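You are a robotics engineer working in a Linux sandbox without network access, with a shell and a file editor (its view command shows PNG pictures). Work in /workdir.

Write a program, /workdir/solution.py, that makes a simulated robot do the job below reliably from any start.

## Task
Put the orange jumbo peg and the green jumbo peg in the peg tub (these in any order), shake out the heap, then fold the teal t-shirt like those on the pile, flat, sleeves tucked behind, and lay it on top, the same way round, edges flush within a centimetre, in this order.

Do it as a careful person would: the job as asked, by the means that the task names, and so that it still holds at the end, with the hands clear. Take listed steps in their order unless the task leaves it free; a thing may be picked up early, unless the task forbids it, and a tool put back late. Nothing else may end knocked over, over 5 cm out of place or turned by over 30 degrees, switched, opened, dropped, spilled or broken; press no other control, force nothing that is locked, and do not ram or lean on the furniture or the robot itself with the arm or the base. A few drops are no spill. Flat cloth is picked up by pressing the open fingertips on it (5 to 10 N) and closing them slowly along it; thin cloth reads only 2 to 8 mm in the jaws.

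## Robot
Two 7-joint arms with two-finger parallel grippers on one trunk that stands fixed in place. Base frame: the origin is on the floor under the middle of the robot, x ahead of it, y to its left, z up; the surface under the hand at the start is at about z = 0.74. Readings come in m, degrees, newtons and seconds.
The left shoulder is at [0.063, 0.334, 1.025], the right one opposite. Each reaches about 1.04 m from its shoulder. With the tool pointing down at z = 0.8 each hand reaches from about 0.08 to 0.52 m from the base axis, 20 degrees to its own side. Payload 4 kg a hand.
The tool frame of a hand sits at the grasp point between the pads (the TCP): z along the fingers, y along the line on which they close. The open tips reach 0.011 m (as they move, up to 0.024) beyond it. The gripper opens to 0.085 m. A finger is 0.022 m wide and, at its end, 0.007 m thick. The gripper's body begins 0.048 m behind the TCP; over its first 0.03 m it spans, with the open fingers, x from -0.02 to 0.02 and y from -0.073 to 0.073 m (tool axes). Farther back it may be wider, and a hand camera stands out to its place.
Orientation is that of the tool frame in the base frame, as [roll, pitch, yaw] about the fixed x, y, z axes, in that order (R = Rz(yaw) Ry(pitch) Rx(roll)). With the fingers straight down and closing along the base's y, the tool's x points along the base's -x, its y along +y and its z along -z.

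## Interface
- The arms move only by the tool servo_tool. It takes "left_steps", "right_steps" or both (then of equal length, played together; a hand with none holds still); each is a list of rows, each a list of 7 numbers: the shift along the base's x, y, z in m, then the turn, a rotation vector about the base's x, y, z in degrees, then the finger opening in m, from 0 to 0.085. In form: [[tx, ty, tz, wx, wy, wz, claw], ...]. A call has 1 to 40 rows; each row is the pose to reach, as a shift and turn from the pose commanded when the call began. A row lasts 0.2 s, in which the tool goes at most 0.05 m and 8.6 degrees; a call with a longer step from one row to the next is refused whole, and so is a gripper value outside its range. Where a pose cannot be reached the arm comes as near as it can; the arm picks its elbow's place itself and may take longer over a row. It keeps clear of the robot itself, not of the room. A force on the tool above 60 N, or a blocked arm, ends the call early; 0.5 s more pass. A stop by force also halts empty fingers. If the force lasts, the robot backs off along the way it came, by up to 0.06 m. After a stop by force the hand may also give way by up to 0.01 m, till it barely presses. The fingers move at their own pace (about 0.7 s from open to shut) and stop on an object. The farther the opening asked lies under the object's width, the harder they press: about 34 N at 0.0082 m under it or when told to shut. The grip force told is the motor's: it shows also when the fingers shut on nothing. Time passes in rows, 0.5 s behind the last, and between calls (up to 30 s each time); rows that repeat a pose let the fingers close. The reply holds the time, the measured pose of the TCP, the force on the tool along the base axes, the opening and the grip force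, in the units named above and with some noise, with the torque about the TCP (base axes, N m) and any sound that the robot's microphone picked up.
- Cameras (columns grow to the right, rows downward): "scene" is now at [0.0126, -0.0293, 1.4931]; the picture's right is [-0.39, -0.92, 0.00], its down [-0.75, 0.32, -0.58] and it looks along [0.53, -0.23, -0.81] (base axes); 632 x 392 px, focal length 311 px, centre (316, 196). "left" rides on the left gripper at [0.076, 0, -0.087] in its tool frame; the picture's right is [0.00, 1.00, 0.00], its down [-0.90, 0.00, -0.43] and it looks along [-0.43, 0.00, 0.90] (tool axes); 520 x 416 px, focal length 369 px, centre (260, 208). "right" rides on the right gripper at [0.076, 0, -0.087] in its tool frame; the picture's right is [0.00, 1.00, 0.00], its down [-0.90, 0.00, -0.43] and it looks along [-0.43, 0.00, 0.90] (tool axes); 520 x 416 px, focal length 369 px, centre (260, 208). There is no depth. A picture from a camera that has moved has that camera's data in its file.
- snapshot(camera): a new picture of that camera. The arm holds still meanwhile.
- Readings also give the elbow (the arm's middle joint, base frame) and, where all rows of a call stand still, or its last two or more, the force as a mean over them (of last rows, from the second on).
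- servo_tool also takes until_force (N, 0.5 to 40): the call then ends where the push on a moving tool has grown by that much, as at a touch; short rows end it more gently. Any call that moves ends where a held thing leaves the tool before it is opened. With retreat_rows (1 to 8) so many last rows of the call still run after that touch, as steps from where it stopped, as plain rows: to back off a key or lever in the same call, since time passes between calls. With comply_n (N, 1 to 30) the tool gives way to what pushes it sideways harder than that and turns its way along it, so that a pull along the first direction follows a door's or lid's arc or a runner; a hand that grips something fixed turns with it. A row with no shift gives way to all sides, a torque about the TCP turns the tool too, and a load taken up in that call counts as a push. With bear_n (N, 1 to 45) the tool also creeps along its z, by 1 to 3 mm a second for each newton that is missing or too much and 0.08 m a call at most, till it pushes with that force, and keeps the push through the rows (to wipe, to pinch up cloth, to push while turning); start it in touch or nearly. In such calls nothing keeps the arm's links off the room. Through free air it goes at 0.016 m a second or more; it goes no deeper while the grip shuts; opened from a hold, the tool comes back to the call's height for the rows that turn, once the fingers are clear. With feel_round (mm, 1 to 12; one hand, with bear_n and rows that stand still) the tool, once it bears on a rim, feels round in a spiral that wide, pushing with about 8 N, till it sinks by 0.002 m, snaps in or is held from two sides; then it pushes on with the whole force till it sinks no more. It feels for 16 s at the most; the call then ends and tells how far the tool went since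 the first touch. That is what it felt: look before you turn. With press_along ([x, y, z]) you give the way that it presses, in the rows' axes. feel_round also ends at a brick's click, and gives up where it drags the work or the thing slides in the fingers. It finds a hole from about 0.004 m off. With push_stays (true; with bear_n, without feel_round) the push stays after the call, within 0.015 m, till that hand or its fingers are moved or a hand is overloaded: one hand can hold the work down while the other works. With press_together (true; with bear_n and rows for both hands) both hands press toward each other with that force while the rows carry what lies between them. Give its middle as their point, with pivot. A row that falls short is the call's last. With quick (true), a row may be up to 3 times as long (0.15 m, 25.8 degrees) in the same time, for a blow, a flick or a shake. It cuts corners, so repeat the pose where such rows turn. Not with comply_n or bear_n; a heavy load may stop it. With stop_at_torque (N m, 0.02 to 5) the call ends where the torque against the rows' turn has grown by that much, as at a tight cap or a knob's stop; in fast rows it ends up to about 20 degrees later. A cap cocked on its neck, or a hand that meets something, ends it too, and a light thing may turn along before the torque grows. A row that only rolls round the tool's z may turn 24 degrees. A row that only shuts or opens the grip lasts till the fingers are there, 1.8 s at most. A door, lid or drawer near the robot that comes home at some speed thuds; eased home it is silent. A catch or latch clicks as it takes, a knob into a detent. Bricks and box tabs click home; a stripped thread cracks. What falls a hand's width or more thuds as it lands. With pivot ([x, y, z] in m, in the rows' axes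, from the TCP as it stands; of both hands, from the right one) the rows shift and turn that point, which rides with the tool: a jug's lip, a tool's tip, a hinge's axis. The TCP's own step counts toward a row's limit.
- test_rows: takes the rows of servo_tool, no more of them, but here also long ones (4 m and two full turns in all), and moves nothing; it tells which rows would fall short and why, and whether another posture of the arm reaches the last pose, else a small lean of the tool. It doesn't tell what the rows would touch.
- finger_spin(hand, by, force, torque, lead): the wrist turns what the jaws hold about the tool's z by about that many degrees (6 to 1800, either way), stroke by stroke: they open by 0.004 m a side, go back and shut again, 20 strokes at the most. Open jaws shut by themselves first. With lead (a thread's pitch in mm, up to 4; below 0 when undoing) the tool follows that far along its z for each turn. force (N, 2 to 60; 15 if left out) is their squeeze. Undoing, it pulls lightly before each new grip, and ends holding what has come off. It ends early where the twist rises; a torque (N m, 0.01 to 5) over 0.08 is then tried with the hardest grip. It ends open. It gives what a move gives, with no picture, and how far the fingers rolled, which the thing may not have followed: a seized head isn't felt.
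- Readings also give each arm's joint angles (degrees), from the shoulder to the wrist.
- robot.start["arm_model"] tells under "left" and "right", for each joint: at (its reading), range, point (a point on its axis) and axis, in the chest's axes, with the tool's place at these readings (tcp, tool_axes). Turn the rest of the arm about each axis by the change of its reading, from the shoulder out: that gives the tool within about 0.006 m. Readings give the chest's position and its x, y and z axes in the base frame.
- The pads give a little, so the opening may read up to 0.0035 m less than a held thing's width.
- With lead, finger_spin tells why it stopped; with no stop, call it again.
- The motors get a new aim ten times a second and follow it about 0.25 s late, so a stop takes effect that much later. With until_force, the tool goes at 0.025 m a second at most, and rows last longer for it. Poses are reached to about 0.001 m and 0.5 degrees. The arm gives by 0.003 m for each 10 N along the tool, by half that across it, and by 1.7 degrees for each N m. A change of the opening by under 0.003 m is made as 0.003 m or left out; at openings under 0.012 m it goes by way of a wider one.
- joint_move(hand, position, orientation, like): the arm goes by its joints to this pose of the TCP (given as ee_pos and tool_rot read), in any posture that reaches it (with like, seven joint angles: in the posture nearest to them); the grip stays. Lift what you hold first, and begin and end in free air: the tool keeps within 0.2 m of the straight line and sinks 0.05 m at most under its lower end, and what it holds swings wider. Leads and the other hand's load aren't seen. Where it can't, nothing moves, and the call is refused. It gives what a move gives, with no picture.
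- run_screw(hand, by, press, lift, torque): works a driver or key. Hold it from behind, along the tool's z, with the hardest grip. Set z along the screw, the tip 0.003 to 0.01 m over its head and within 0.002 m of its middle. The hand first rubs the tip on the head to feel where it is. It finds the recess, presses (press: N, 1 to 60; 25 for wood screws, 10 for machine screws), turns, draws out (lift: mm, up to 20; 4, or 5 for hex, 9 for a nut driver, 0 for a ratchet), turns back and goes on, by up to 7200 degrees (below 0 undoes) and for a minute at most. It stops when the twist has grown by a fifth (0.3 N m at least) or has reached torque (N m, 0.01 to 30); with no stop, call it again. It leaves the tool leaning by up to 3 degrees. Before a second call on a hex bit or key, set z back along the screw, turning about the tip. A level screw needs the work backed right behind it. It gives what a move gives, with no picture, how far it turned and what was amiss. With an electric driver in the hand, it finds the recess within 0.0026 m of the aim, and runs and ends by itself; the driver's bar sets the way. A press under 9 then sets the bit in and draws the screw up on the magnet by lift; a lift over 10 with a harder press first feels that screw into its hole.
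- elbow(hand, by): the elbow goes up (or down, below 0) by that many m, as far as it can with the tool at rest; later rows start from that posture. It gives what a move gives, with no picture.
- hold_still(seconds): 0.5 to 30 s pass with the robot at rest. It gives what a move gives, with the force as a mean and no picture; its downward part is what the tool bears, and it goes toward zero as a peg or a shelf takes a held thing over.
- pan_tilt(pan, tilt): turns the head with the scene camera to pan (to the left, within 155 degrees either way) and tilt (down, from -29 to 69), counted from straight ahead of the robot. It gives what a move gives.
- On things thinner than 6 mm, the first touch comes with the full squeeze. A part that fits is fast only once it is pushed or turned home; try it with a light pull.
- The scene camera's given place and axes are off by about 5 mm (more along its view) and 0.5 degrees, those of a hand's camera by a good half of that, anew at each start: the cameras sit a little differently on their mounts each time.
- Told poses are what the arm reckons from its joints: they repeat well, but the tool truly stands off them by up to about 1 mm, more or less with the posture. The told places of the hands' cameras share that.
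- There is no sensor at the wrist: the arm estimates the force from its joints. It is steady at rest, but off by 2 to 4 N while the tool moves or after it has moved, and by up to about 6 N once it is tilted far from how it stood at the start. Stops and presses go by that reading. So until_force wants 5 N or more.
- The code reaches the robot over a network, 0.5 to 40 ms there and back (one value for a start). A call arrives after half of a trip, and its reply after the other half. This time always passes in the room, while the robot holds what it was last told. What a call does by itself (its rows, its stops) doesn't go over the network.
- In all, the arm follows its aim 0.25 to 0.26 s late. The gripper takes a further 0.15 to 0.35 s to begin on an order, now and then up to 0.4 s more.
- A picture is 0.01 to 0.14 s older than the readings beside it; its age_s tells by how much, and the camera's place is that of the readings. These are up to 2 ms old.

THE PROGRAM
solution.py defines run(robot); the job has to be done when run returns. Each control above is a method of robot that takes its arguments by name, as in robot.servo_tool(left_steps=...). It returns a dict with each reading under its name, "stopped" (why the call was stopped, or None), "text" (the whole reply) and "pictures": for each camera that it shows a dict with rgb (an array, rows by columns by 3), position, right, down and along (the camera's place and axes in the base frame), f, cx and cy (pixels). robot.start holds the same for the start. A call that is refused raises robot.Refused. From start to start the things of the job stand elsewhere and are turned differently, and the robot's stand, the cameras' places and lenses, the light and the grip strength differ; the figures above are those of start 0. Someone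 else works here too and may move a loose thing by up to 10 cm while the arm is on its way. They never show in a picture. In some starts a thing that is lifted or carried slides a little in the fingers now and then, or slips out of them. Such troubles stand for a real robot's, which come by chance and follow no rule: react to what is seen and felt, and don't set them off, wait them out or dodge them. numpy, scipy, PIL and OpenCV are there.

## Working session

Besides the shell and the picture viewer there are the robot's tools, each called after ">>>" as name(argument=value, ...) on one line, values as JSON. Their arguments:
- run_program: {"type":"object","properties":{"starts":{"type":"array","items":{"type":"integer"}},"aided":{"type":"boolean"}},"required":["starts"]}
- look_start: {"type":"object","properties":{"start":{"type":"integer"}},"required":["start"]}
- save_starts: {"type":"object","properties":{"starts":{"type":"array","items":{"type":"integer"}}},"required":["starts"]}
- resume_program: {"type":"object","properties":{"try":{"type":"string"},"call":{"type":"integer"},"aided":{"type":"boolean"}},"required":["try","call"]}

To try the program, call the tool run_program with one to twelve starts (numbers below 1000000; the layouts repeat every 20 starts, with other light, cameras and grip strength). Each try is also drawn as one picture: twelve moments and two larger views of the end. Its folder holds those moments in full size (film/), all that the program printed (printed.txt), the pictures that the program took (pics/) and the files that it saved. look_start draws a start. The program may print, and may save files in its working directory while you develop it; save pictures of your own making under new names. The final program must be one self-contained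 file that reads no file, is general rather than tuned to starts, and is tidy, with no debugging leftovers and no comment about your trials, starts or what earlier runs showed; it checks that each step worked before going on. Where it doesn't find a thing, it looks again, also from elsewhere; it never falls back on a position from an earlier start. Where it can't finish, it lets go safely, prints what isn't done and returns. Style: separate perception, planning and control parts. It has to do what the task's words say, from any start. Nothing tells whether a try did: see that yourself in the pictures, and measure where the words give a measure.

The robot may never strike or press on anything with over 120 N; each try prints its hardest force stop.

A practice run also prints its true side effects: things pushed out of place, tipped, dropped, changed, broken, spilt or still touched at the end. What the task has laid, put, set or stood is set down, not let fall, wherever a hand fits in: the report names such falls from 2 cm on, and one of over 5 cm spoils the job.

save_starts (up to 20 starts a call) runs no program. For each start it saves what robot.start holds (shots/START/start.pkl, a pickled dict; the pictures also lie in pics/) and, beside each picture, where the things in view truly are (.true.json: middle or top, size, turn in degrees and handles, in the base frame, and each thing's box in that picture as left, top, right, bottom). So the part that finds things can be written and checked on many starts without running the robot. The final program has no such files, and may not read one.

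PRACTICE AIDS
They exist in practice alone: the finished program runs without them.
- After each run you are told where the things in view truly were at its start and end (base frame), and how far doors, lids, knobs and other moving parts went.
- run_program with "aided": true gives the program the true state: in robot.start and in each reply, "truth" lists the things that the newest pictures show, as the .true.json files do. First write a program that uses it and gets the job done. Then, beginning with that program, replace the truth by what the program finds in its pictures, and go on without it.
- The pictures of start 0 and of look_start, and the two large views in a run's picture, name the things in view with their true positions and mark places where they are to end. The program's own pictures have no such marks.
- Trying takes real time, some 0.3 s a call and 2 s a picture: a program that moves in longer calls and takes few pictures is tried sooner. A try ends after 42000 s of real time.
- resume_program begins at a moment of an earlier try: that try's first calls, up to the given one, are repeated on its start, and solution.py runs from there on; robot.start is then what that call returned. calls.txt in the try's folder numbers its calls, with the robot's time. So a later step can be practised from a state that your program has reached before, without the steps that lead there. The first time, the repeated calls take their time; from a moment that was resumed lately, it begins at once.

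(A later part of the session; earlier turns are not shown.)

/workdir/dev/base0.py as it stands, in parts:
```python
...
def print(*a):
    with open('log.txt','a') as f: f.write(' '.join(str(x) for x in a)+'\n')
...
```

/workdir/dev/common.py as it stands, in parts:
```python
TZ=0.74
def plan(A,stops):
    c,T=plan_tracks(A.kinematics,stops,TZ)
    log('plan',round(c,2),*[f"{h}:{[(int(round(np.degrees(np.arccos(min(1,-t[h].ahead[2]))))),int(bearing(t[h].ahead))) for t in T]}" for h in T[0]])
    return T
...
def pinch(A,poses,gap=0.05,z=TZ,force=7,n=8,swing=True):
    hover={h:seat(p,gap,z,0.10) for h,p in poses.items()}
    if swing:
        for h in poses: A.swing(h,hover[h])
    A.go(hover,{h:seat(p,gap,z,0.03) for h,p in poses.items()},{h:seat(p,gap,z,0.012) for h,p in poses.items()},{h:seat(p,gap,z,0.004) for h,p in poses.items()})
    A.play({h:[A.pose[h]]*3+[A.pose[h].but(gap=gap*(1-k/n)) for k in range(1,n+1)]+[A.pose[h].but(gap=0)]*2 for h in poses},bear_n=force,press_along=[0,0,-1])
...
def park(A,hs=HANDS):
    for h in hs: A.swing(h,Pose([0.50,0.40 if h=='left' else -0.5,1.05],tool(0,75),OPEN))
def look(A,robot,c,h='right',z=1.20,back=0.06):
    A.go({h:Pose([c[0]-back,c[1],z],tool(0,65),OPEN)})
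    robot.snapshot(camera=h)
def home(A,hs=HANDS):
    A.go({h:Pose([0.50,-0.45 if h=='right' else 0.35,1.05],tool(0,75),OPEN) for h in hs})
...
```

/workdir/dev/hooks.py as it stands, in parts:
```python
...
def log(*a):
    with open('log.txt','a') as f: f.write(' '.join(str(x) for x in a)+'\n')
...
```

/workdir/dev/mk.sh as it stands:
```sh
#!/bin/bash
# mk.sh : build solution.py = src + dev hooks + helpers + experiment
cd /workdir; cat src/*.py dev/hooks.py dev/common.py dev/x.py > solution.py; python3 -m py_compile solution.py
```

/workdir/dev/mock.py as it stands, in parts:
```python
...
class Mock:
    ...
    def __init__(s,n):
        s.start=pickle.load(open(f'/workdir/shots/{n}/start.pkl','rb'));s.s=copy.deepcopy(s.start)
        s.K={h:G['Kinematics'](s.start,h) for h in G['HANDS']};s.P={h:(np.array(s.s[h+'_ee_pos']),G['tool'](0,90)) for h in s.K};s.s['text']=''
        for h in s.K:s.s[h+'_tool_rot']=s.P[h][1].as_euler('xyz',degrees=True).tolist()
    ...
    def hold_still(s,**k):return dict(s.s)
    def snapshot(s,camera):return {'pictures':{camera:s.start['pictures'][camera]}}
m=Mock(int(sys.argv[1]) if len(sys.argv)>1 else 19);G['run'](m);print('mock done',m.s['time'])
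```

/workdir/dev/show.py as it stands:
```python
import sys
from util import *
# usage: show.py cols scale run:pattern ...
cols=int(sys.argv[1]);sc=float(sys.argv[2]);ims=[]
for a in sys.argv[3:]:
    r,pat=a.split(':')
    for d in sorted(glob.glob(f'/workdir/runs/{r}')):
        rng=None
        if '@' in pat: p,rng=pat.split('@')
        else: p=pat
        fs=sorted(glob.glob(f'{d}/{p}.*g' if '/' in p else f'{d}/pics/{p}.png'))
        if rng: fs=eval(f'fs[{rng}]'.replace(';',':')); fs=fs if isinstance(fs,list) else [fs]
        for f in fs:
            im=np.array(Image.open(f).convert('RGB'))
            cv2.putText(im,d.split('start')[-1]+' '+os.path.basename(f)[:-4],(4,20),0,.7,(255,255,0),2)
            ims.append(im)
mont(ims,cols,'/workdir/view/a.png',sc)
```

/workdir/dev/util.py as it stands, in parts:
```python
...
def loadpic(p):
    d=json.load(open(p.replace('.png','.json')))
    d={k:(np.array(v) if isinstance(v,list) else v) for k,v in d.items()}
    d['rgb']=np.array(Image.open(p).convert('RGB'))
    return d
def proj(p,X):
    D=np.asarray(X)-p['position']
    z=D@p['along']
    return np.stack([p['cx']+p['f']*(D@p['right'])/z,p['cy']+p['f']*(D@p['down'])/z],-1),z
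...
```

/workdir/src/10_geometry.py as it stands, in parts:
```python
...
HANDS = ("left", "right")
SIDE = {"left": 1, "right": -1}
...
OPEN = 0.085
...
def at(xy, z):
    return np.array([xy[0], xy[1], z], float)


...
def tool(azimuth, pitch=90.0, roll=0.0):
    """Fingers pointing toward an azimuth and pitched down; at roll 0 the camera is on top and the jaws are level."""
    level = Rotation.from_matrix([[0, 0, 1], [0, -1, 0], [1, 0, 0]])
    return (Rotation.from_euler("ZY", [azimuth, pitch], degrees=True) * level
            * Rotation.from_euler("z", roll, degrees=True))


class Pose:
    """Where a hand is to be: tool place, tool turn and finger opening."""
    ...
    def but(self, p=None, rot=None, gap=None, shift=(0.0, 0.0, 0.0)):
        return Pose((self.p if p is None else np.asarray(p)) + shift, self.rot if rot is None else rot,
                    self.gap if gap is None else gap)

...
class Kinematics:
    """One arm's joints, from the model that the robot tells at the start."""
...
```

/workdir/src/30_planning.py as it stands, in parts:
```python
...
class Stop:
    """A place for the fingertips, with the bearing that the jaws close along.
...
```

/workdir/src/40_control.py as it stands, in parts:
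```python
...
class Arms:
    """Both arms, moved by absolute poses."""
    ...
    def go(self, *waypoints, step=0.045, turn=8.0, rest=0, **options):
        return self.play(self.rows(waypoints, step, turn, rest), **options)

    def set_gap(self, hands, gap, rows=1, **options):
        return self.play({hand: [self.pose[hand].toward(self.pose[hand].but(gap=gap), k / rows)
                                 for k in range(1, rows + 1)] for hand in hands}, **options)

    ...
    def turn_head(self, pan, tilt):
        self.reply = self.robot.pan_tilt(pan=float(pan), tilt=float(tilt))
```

View /workdir/view/a.png

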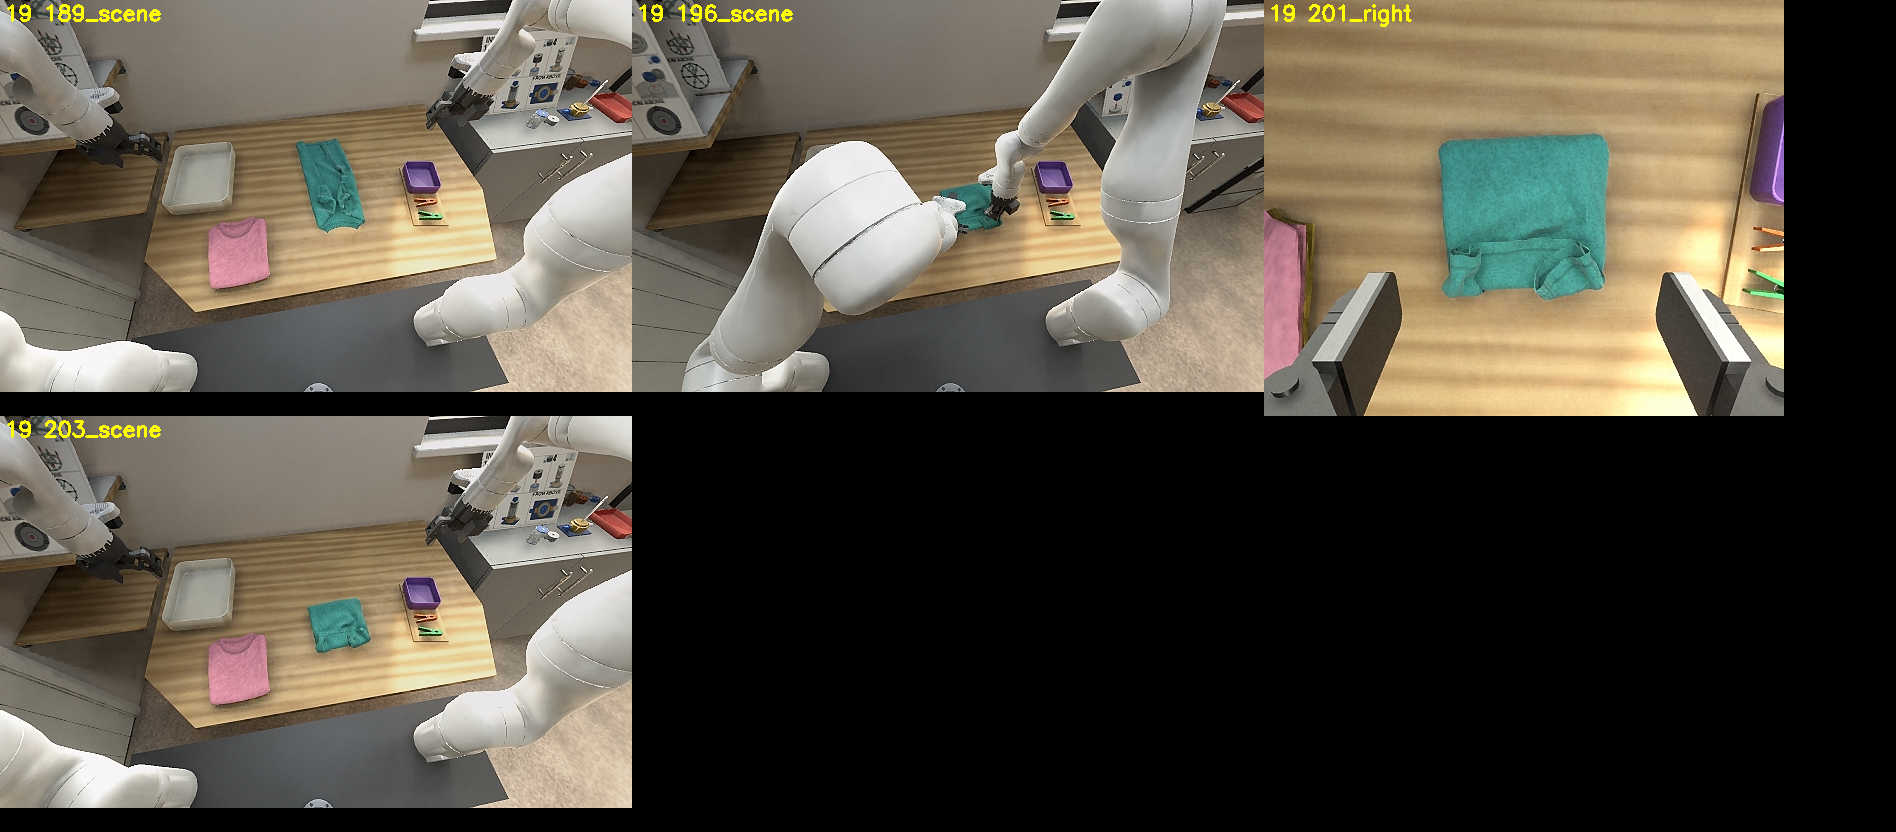

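```bash
cd /workdir; cat > dev/x.py <<'EOF'
@dev
def run(robot):
    K={h:Kinematics(robot.start,h) for h in HANDS};A=Arms(robot,K)
    S={'left':np.array([0.397,-0.092]),'right':np.array([0.394,-0.228])}
    W=[{h:Stop(at(S[h],0.745),0,True) for h in HANDS}]
    def pair(x,y,z,fav=0,d=0.069): W.append({h:Stop([x,y+SIDE[h]*d,z],0,False,[fav,0,-1]) for h in HANDS})
    pair(0.42,-0.16,0.82);pair(0.52,-0.16,1.02);pair(0.56,-0.14,1.17);pair(0.54,0.02,1.22);pair(0.485,0.181,1.21)
    Z=0.782
    pair(0.485,0.181,Z+0.385);pair(0.43,0.180,Z+0.36);pair(0.33,0.178,Z+0.285);pair(0.25,0.176,Z+0.21)
    pair(0.28,0.177,Z+0.175,-0.3);pair(0.35,0.179,Z+0.125,-0.6);pair(0.41,0.181,Z+0.065,-0.8);pair(0.435,0.182,Z+0.025,-0.8)
    T=plan(A,W)
    pinch(A,T[0],gap=0.045,n=5)
    A.go(*T[1:6],step=0.04,rest=2);robot.snapshot(camera='scene')
    A.go(*T[6:10],step=0.025);[robot.snapshot(camera=c) for c in ('scene','left','right')]
    A.go(*T[10:],step=0.025);[robot.snapshot(camera=c) for c in ('scene','left')]
    A.set_gap(HANDS,0.025)
    A.go({h:A.pose[h].but(shift=[0.05,0,0.0]) for h in HANDS},{h:A.pose[h].but(shift=[0.07,0,0.03]) for h in HANDS},{h:A.pose[h].but(shift=[0.05,0,0.15]) for h in HANDS},step=0.02)
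    home(A);look(A,robot,(0.40,0.18),'left',z=1.0);home(A);robot.snapshot(camera='scene')
EOF
dev/mk.sh; time python3 dev/mock.py 19; grep plan /tmp/log.txt
```

```text
t 19.9 rows 12 ease -1 clear 0.041 {'left': array([0.497, 0.263, 0.974]), 'right': array([0.497, 0.113, 0.978])}
t 23.2 rows 14 ease -1 clear 0.068 {'left': array([0.5 , 0.35, 1.05]), 'right': array([ 0.5 , -0.45,  1.05])}
mock done 26.6
plan 1.21 left:[(30, -90), (30, -90), (30, -90), (30, -90), (15, -44), (15, -44), (15, -90), (15, -90), (30, -135), (45, -135), (45, -135), (45, -135), (45, -135), (45, -135)] right:[(0, 90), (0, 90), (0, 90), (15, 45), (30, 90), (30, 90), (30, 90), (15, 90), (15, 90), (0, 90), (15, 179), (30, 179), (30, 179), (30, 179)]
real	0m1.739s
user	0m1.611s
sys	0m0.184s
```

```bash
cd /workdir; python3 - <<'EOF'
s=open('dev/x.py').read()
s=s.replace("    T=plan(A,W)\n","    pair(0.485,0.182,Z+0.025,-0.8);pair(0.50,0.182,Z+0.06,-0.3);pair(0.48,0.18,Z+0.15,0,0.10)\n    T=plan(A,W)\n")
s=s.replace("A.go(*T[10:],","A.go(*T[10:14],")
i=s.index("    A.go({h:A.pose[h].but(shift=[0.05");j=s.index("    home(A);look")
s=s[:i]+"    A.go(*[{h:t[h].but(gap=0.025) for h in t} for t in T[14:]],step=0.02)\n"+s[j:]
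s=s.replace("home(A);look","park(A,['right','left']);look")
open('dev/x.py','w').write(s)
EOF
dev/mk.sh; time python3 dev/mock.py 19; grep plan /tmp/log.txt
```

```text
mock done 23.3
plan 1.23 left:[(30, -90), (30, -90), (30, -90), (30, -90), (15, -44), (15, -44), (15, -90), (15, -90), (30, -135), (45, -135), (45, -135), (45, -135), (45, -135), (45, -135), (45, -135), (45, -135), (30, -135)] right:[(0, 90), (0, 90), (0, 90), (15, 45), (30, 90), (30, 90), (30, 90), (15, 90), (15, 90), (0, 90), (15, 179), (30, 179), (30, 179), (30, 179), (15, 179), (15, 179), (0, 90)]
real	0m2.098s
user	0m2.068s
sys	0m0.136s
```

>>> resume_program(try="011_start19", call=148, aided=true)

```text
start 19: the program ran to its end; ended at 377 s after 21 calls; force stops 0; side effects: none; picture: runs/013_start19/film.png
truly, at the start (base frame, m): jumbo peg middle [0.431, -0.474, 0.756], turned -95.0 degrees; peg tub top [0.531, -0.491, 0.752], turned -100.0 degrees; jumbo peg middle [0.373, -0.464, 0.756], turned -106.0 degrees; teal t-shirt middle [0.451, -0.097, 0.772], its own corners (two of the hem, then the upper outer ends) [[0.455, -0.176, 0.741], [0.446, -0.104, 0.741], [0.549, -0.048, 0.741], [0.374, -0.152, 0.741]], the middle of its top edge [0.473, -0.013, 0.745], 20% lying open; folded pink t-shirt middle [0.357, 0.179, 0.771], turned -88.0 degrees; peg tub middle [0.531, -0.491, 0.77], turned -100.0 degrees; folded yellow t-shirt middle [0.367, 0.182, 0.75], turned -89.0 degrees; small wooden board middle [0.472, -0.481, 0.744], turned -100.0 degrees
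truly, at the end (base frame, m): jumbo peg middle [0.431, -0.474, 0.756], turned -95.0 degrees; peg tub top [0.531, -0.491, 0.752], turned -100.0 degrees; jumbo peg middle [0.373, -0.464, 0.756], turned -106.0 degrees; teal t-shirt middle [0.378, 0.18, 0.795], its own corners (two of the hem, then the upper outer ends) [[0.508, 0.208, 0.752], [0.496, 0.174, 0.763], [0.369, 0.125, 0.794], [0.335, 0.257, 0.796]], the middle of its top edge [0.443, 0.181, 0.811], 25% lying open; peg tub middle [0.531, -0.491, 0.77], turned -100.0 degrees; small wooden board middle [0.472, -0.481, 0.744], turned -100.0 degrees; washing tray middle [0.675, 0.316, 0.77], turned -92.0 degrees; folded pink t-shirt middle [0.357, 0.179, 0.771], turned -88.0 degrees; folded yellow t-shirt middle [0.367, 0.182, 0.75], turned -89.0 degrees; leaflet middle [0.694, 0.732, 1.193], turned -90.0 degrees
```

```bash
cd /workdir/dev; python3 show.py 3 0.9 '013_start19:*@1;'; cut -c1-170 ../runs/013_start19/log.txt | grep -v '^  .*gap 0.085' | sed -n 5,30p; tail -1 ../runs/013_start19/calls.txt
```

```text
      l [ 0.397 -0.081  0.768] F [-1.2, -0.5, 0.3] gap 0.0452 0.2 q [ 27  46 -15 111 -68  14 -61]
      r [ 0.394 -0.227  0.766] F [0.1, 0.9, 1.7] gap 0.0452 0.3 q [ 16  35   0 125   0  20  74]
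#4 servo 10 {'bear_n': 7, 'press_along': [0, 0, -1]} t=346.6 real=124 
      l [ 0.399 -0.082  0.769] F [2.7, -0.6, 7.1] gap 0.0029 12.7 q [ 27  46 -15 111 -68  14 -61]
      r [ 0.396 -0.227  0.768] F [1.0, 1.9, 6.1] gap 0.0065 3.2 q [ 16  34  -1 125   0  20  73]
#5 servo 24  t=352.0 real=175 
      l [0.478 0.255 1.23 ] F [0.5, -0.9, 0.0] gap 0.0029 11.9 q [ 21   8  24  66 -14  96 -91]
      r [0.483 0.1   1.227] F [-1.2, 0.1, -1.7] gap 0.0029 31.0 q [ 29  30  -9  40 -20  92  50]
#6 snap scene own [0.514 0.212 0.798 0.496 0.186 0.813 0.519 0.105 1.108 0.524 0.269 1.064] neck [0.478, 0.182, 1.217] open 0.08 top 1.23
#7 servo 16  t=355.8 real=202 
      l [0.262 0.258 1.009] F [1.3, -0.6, -0.8] gap 0.0029 12.5 q [  8  18  27 113 -25  94 -61]
      r [0.25  0.107 1.016] F [0.1, 1.5, -0.5] gap 0.0029 30.5 q [62 25 -6 81  3 75 22]
#8 snap scene own [0.511 0.209 0.753 0.496 0.173 0.761 0.308 0.09  0.889 0.328 0.265 0.867] neck [0.248, 0.176, 0.998] open 0.3 top 1.007
#9 snap left own [0.511 0.209 0.752 0.496 0.173 0.761 0.31  0.091 0.89  0.327 0.265 0.867] neck [0.248, 0.176, 0.998] open 0.3 top 1.007
#10 snap right own [0.51  0.209 0.752 0.496 0.173 0.761 0.309 0.091 0.889 0.326 0.266 0.867] neck [0.248, 0.176, 0.998] open 0.3 top 1.007
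#11 servo 13  t=359.1 real=236 
      l [0.447 0.264 0.824] F [1.3, -1.0, 0.5] gap 0.0029 12.4 q [  3  55  22  85 -37  89 -57]
      r [0.447 0.112 0.828] F [0.1, 1.4, 0.1] gap 0.0029 30.7 q [ 37  70  -8  34 -12  99  49]
#12 snap scene own [0.509 0.208 0.752 0.496 0.174 0.764 0.37  0.125 0.793 0.337 0.257 0.794] neck [0.437, 0.183, 0.815] open 0.25 top 0.823
#13 snap left own [0.509 0.208 0.752 0.495 0.174 0.764 0.37  0.125 0.793 0.337 0.257 0.794] neck [0.437, 0.183, 0.815] open 0.25 top 0.823
#14 servo 1  t=360.5 real=252 
      l [0.447 0.264 0.824] F [1.4, -0.7, 0.5] gap 0.0249 0.0 q [  3  55  22  85 -37  89 -57]
      r [0.447 0.112 0.828] F [0.3, 0.9, -0.3] gap 0.0249 0.1 q [ 37  70  -8  34 -12  99  49]
#15 servo 11  t=363.2 real=264 
      l [0.488 0.289 0.952] F [1.6, -1.3, -0.7] gap 0.0249 0.1 q [  8  40  28  79 -30  94 -67]
      r [0.48  0.079 0.956] F [-1.0, 2.3, -1.4] gap 0.0249 0.0 q [45 42  1 62  0 77 46]
169 376.5 s snapshot
```

View /workdir/view/a.png

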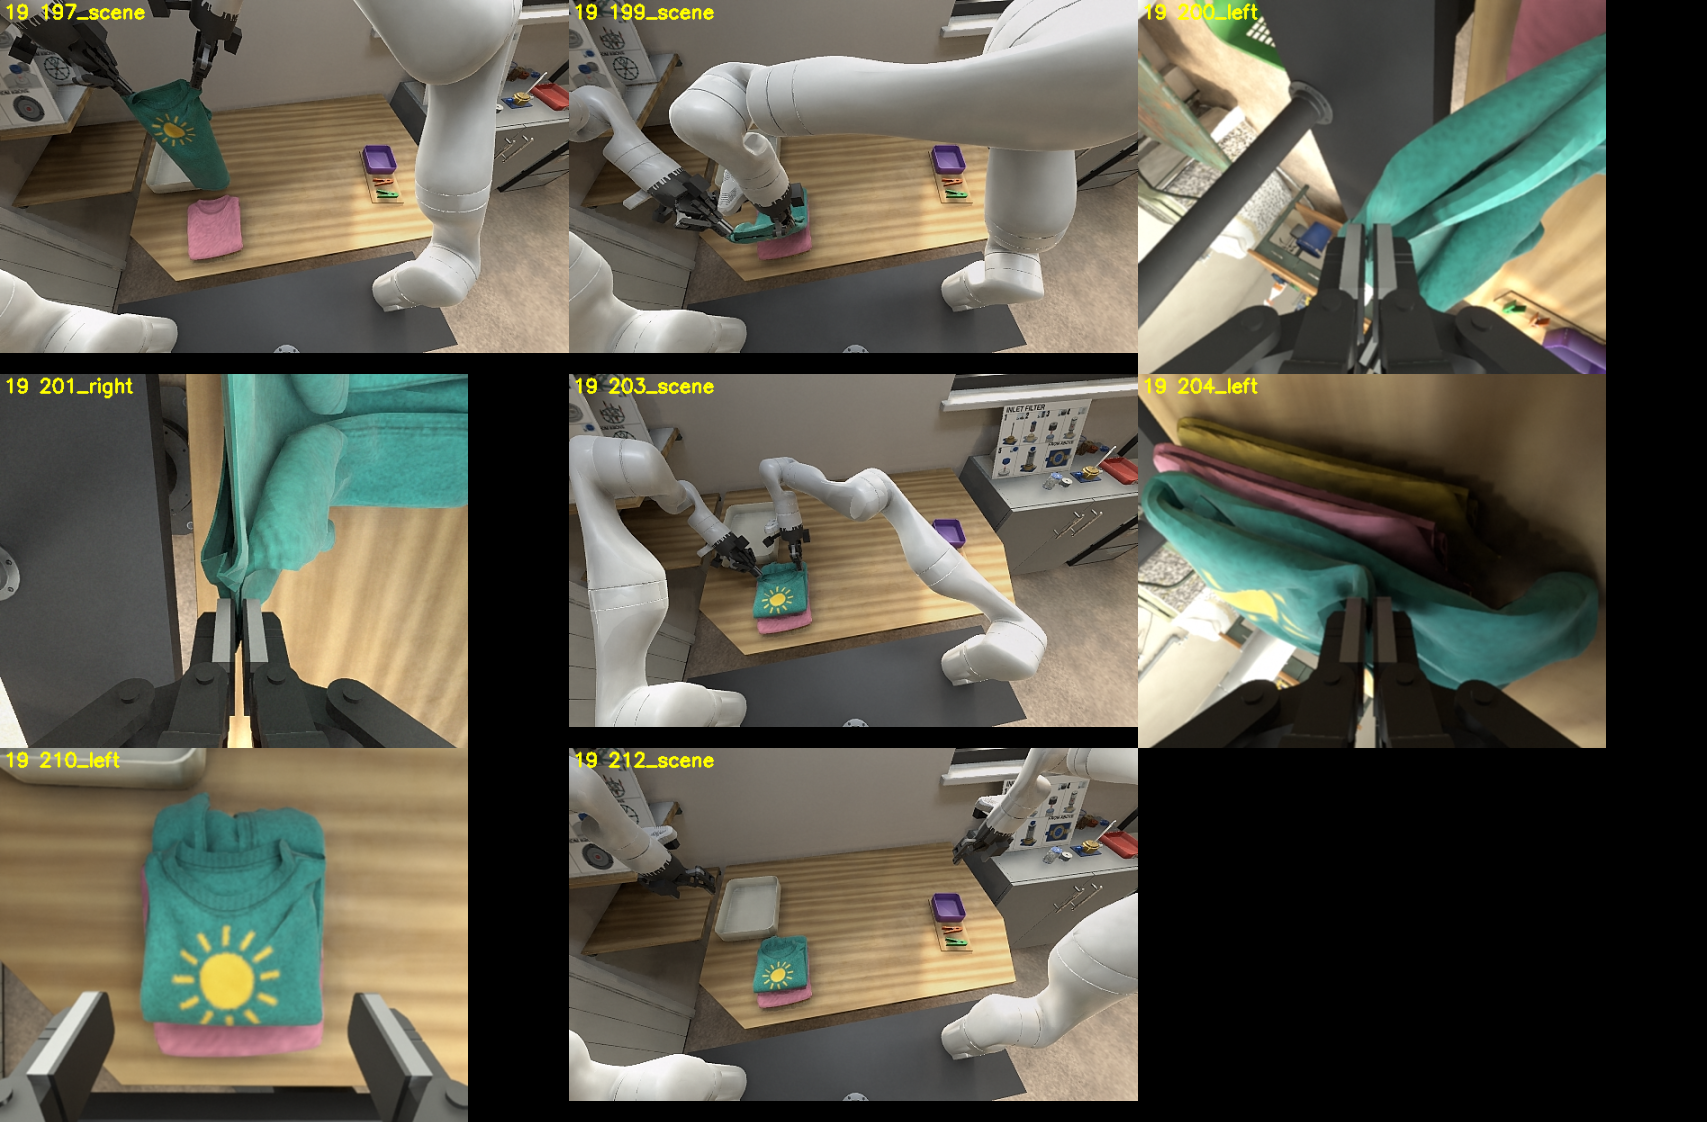

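```bash
cd /workdir
cd dev; python3 - <<'EOF'
from util import *
names={}
for n in range(20):
    p=loadpic(f'/workdir/shots/{n}/pics/000_scene.png');T=json.load(open(f'/workdir/shots/{n}/pics/000_scene.true.json'))['things']
    s=pickle.load(open(f'/workdir/shots/{n}/start.pkl','rb'));rgb=s['pictures']['scene']['rgb']
    hsv=cv2.cvtColor(rgb.astype('f4')/255,cv2.COLOR_RGB2HSV);out=[]
    for t in T:
        if 'centre' not in t or not any(k in t['name'] for k in('peg','teal','pink','board')):continue
        c=np.array(t['centre'])
        if 'board' in t['name']:c=c+[-0.11,0.03,0]
        uv,_=proj(p,c);u,v=uv.astype(int)
        if not(2<u<rgb.shape[1]-2 and 2<v<rgb.shape[0]-2):continue
        w=hsv[v-1:v+2,u-1:u+2].reshape(-1,3);k=w[np.argsort(w[:,1])[6]]
        out.append(f"{t['name'].replace('folded ','').replace('small wooden ','')[:5]} {k[0]:3.0f} {k[1]:.2f} {k[2]:.2f}")
    print(n,' | '.join(sorted(out)))
EOF
```

```text
0 board 138 0.36 0.62 | jumbo  18 0.91 0.42 | jumbo 129 0.27 0.55 | peg t 265 0.43 0.52 | pink  350 0.41 0.51 | teal  173 0.54 0.36
1 board  91 0.41 0.44 | jumbo  21 0.67 0.69 | jumbo  55 0.30 0.62 | peg t 271 0.38 0.56 | pink  355 0.39 0.66 | teal  167 0.52 0.51
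2 board  33 0.36 0.65 | jumbo  16 0.72 0.45 | jumbo 123 0.49 0.32 | peg t 264 0.37 0.76 | pink  342 0.36 0.76 | teal  175 0.54 0.44
3 board  35 0.45 0.56 | jumbo   0 1.00 0.20 | jumbo 121 0.84 0.24 | pink  350 0.39 0.63 | teal  168 0.56 0.32
4 board  33 0.35 0.62 | jumbo  18 0.88 0.34 | jumbo 133 0.56 0.25 | peg t 266 0.42 0.56 | pink  344 0.39 0.56 | teal  175 0.52 0.36
5 board  36 0.41 0.52 | jumbo  23 1.00 0.31 | jumbo  89 0.79 0.16 | peg t 262 0.43 0.58 | pink  340 0.35 0.60 | teal  177 0.26 0.30
6 board  35 0.44 0.62 | jumbo  25 0.59 0.73 | jumbo 118 0.46 0.44 | peg t 272 0.42 0.78 | pink  349 0.37 0.73 | teal  160 0.51 0.18
7 board  36 0.49 0.48 | jumbo  26 0.66 0.69 | jumbo  80 0.63 0.20 | peg t 261 0.46 0.71 | pink  338 0.37 0.63 | teal  176 0.52 0.34
8 board  33 0.40 0.58 | jumbo  23 0.38 0.83 | jumbo 124 0.22 0.71 | peg t 265 0.33 0.67 | pink  352 0.40 0.55 | teal  169 0.55 0.41
9 board  35 0.34 0.67 | jumbo  25 1.00 0.26 | jumbo 110 0.65 0.22 | peg t 262 0.42 0.73 | pink  339 0.33 0.79 | teal  174 0.51 0.33
10 board  34 0.37 0.81 | jumbo  22 0.44 0.80 | jumbo 117 0.22 0.82 | peg t 268 0.36 0.55 | pink  347 0.38 0.65 | teal   37 0.07 0.45
11 board  30 0.47 0.70 | jumbo  19 1.00 0.39 | jumbo  74 0.87 0.16 | peg t 280 0.42 0.67 | pink  354 0.40 0.89 | teal  162 0.51 0.23
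12 board  32 0.33 0.78 | jumbo  17 0.97 0.30 | jumbo 139 0.49 0.47 | peg t 260 0.43 0.71 | pink  336 0.37 0.66 | teal  182 0.56 0.44
13 board  29 0.44 0.73 | jumbo  18 0.58 0.76 | jumbo 107 0.31 0.48 | peg t 278 0.33 0.71 | pink  347 0.41 0.78 | teal  171 0.49 0.41
14 board  36 0.43 0.75 | jumbo  31 0.60 0.60 | jumbo 102 0.35 0.61 | peg t 269 0.39 0.57 | pink  356 0.36 0.87 | teal   55 0.19 0.25
15 board 113 0.62 0.16 | jumbo   0 1.00 0.12 | jumbo 120 1.00 0.02 | peg t 263 0.35 0.40 | pink  348 0.40 0.47 | teal  167 0.58 0.12
16 board  38 0.40 0.73 | jumbo  22 0.99 0.35 | jumbo 120 1.00 0.09 | peg t 266 0.42 0.63 | pink  350 0.36 0.66 | teal  167 0.53 0.40
17 board  36 0.31 0.70 | jumbo  25 0.37 0.69 | jumbo 138 0.27 0.83 | peg t 260 0.35 0.84 | pink  345 0.33 0.80 | teal  174 0.58 0.22
18 board  30 0.43 0.69 | jumbo  23 0.61 0.60 | jumbo 103 0.45 0.37 | peg t 271 0.37 0.71 | pink  340 0.39 0.62 | teal  176 0.42 0.28
19 board  35 0.44 0.51 | jumbo   3 1.00 0.20 | jumbo 116 0.67 0.28 | peg t 266 0.37 0.53 | pink  348 0.38 0.62 | teal  171 0.54 0.50
```

```bash
cd /workdir; cat > src/20_perception.py <<'EOF'
# ---------------------------------------------------------------- perception

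# hue range (degrees), least saturation, least brightness
COLOURS = {"teal": (153, 200, 0.22, 0.04), "pink": (318, 368, 0.18, 0.2), "purple": (245, 300, 0.2, 0.12),
           "green": (85, 153, 0.25, 0.1), "orange": (5, 29, 0.55, 0.2), "yellow": (38, 66, 0.52, 0.3)}


class View:
    """One picture with its camera."""

    def __init__(self, picture, on_hand):
        self.rgb = np.asarray(picture["rgb"], np.float32) / 255
        self.position = np.array(picture["position"], float)
        self.axes = np.array([picture["right"], picture["down"], picture["along"]], float)
        self.f, self.centre = float(picture["f"]), np.array([picture["cx"], picture["cy"]], float)
        self.on_hand = on_hand

    def pixels(self, points):
        local = (np.asarray(points) - self.position) @ self.axes.T
        return self.centre - 0.5 + self.f * local[..., :2] / np.maximum(local[..., 2:], 1e-6)

    def rays(self, pixels):
        flat = (np.asarray(pixels, float) + 0.5 - self.centre) / self.f
        return np.concatenate([flat, np.ones_like(flat[..., :1])], -1) @ self.axes

    def on_level(self, pixels, z):
        rays = self.rays(pixels)
        return self.position[:2] + rays[..., :2] * ((z - self.position[2]) / rays[..., 2:])


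def coloured(rgb, name):
    low, high, saturation, brightness = COLOURS[name]
    hue, sat, value = cv2.split(cv2.cvtColor(cv2.GaussianBlur(rgb, (0, 0), 0.7), cv2.COLOR_RGB2HSV))
    return ((hue - low) % 360 <= high - low) & (sat >= saturation) & (value >= brightness)


EOF
cat > dev/x.py <<'EOF'
def blob(v,name,z):
    m=coloured(v.rgb,name);r,c=np.nonzero(m);P=v.on_level(np.c_[c,r],z)
    ok=(P[:,0]>0.15)&(P[:,0]<1.0)&(abs(P[:,1])<0.7);m[r[~ok],c[~ok]]=0
    l,n=ndimage.label(m);k=np.argmax(np.bincount(l.ravel())[1:])+1;r,c=np.nonzero(l==k)
    return v.on_level(np.c_[c,r],z).mean(0)
def down(A,robot,h,c,height,az=0):
    rot=tool(az,64.5)
    p=at(c,TZ+height)-rot.apply([0.076,0,-0.087])
    A.go({h:Pose(p,rot,OPEN)});robot.snapshot(camera=h)
@dev
def run(robot):
    K={h:Kinematics(robot.start,h) for h in HANDS};A=Arms(robot,K)
    park(A,['right','left']);A.turn_head(-5,55)
    v=View(robot.snapshot(camera='scene')['pictures']['scene'],False)
    tub=blob(v,'purple',0.775);pile=blob(v,'pink',0.775);heap=blob(v,'teal',0.78)
    log(tub,pile,heap)
    down(A,robot,'right',tub-[0.10,0],0.42)
    down(A,robot,'right',tub-[0.12,0],0.24)
    home(A)
    down(A,robot,'left',pile-[0.01,0],0.42)
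    down(A,robot,'left',pile+[0.06,-0.1],0.42)
    down(A,robot,'left',heap,0.60)
EOF
dev/mk.sh; python3 dev/mock.py 3
```

```text
mock done 8.6
```

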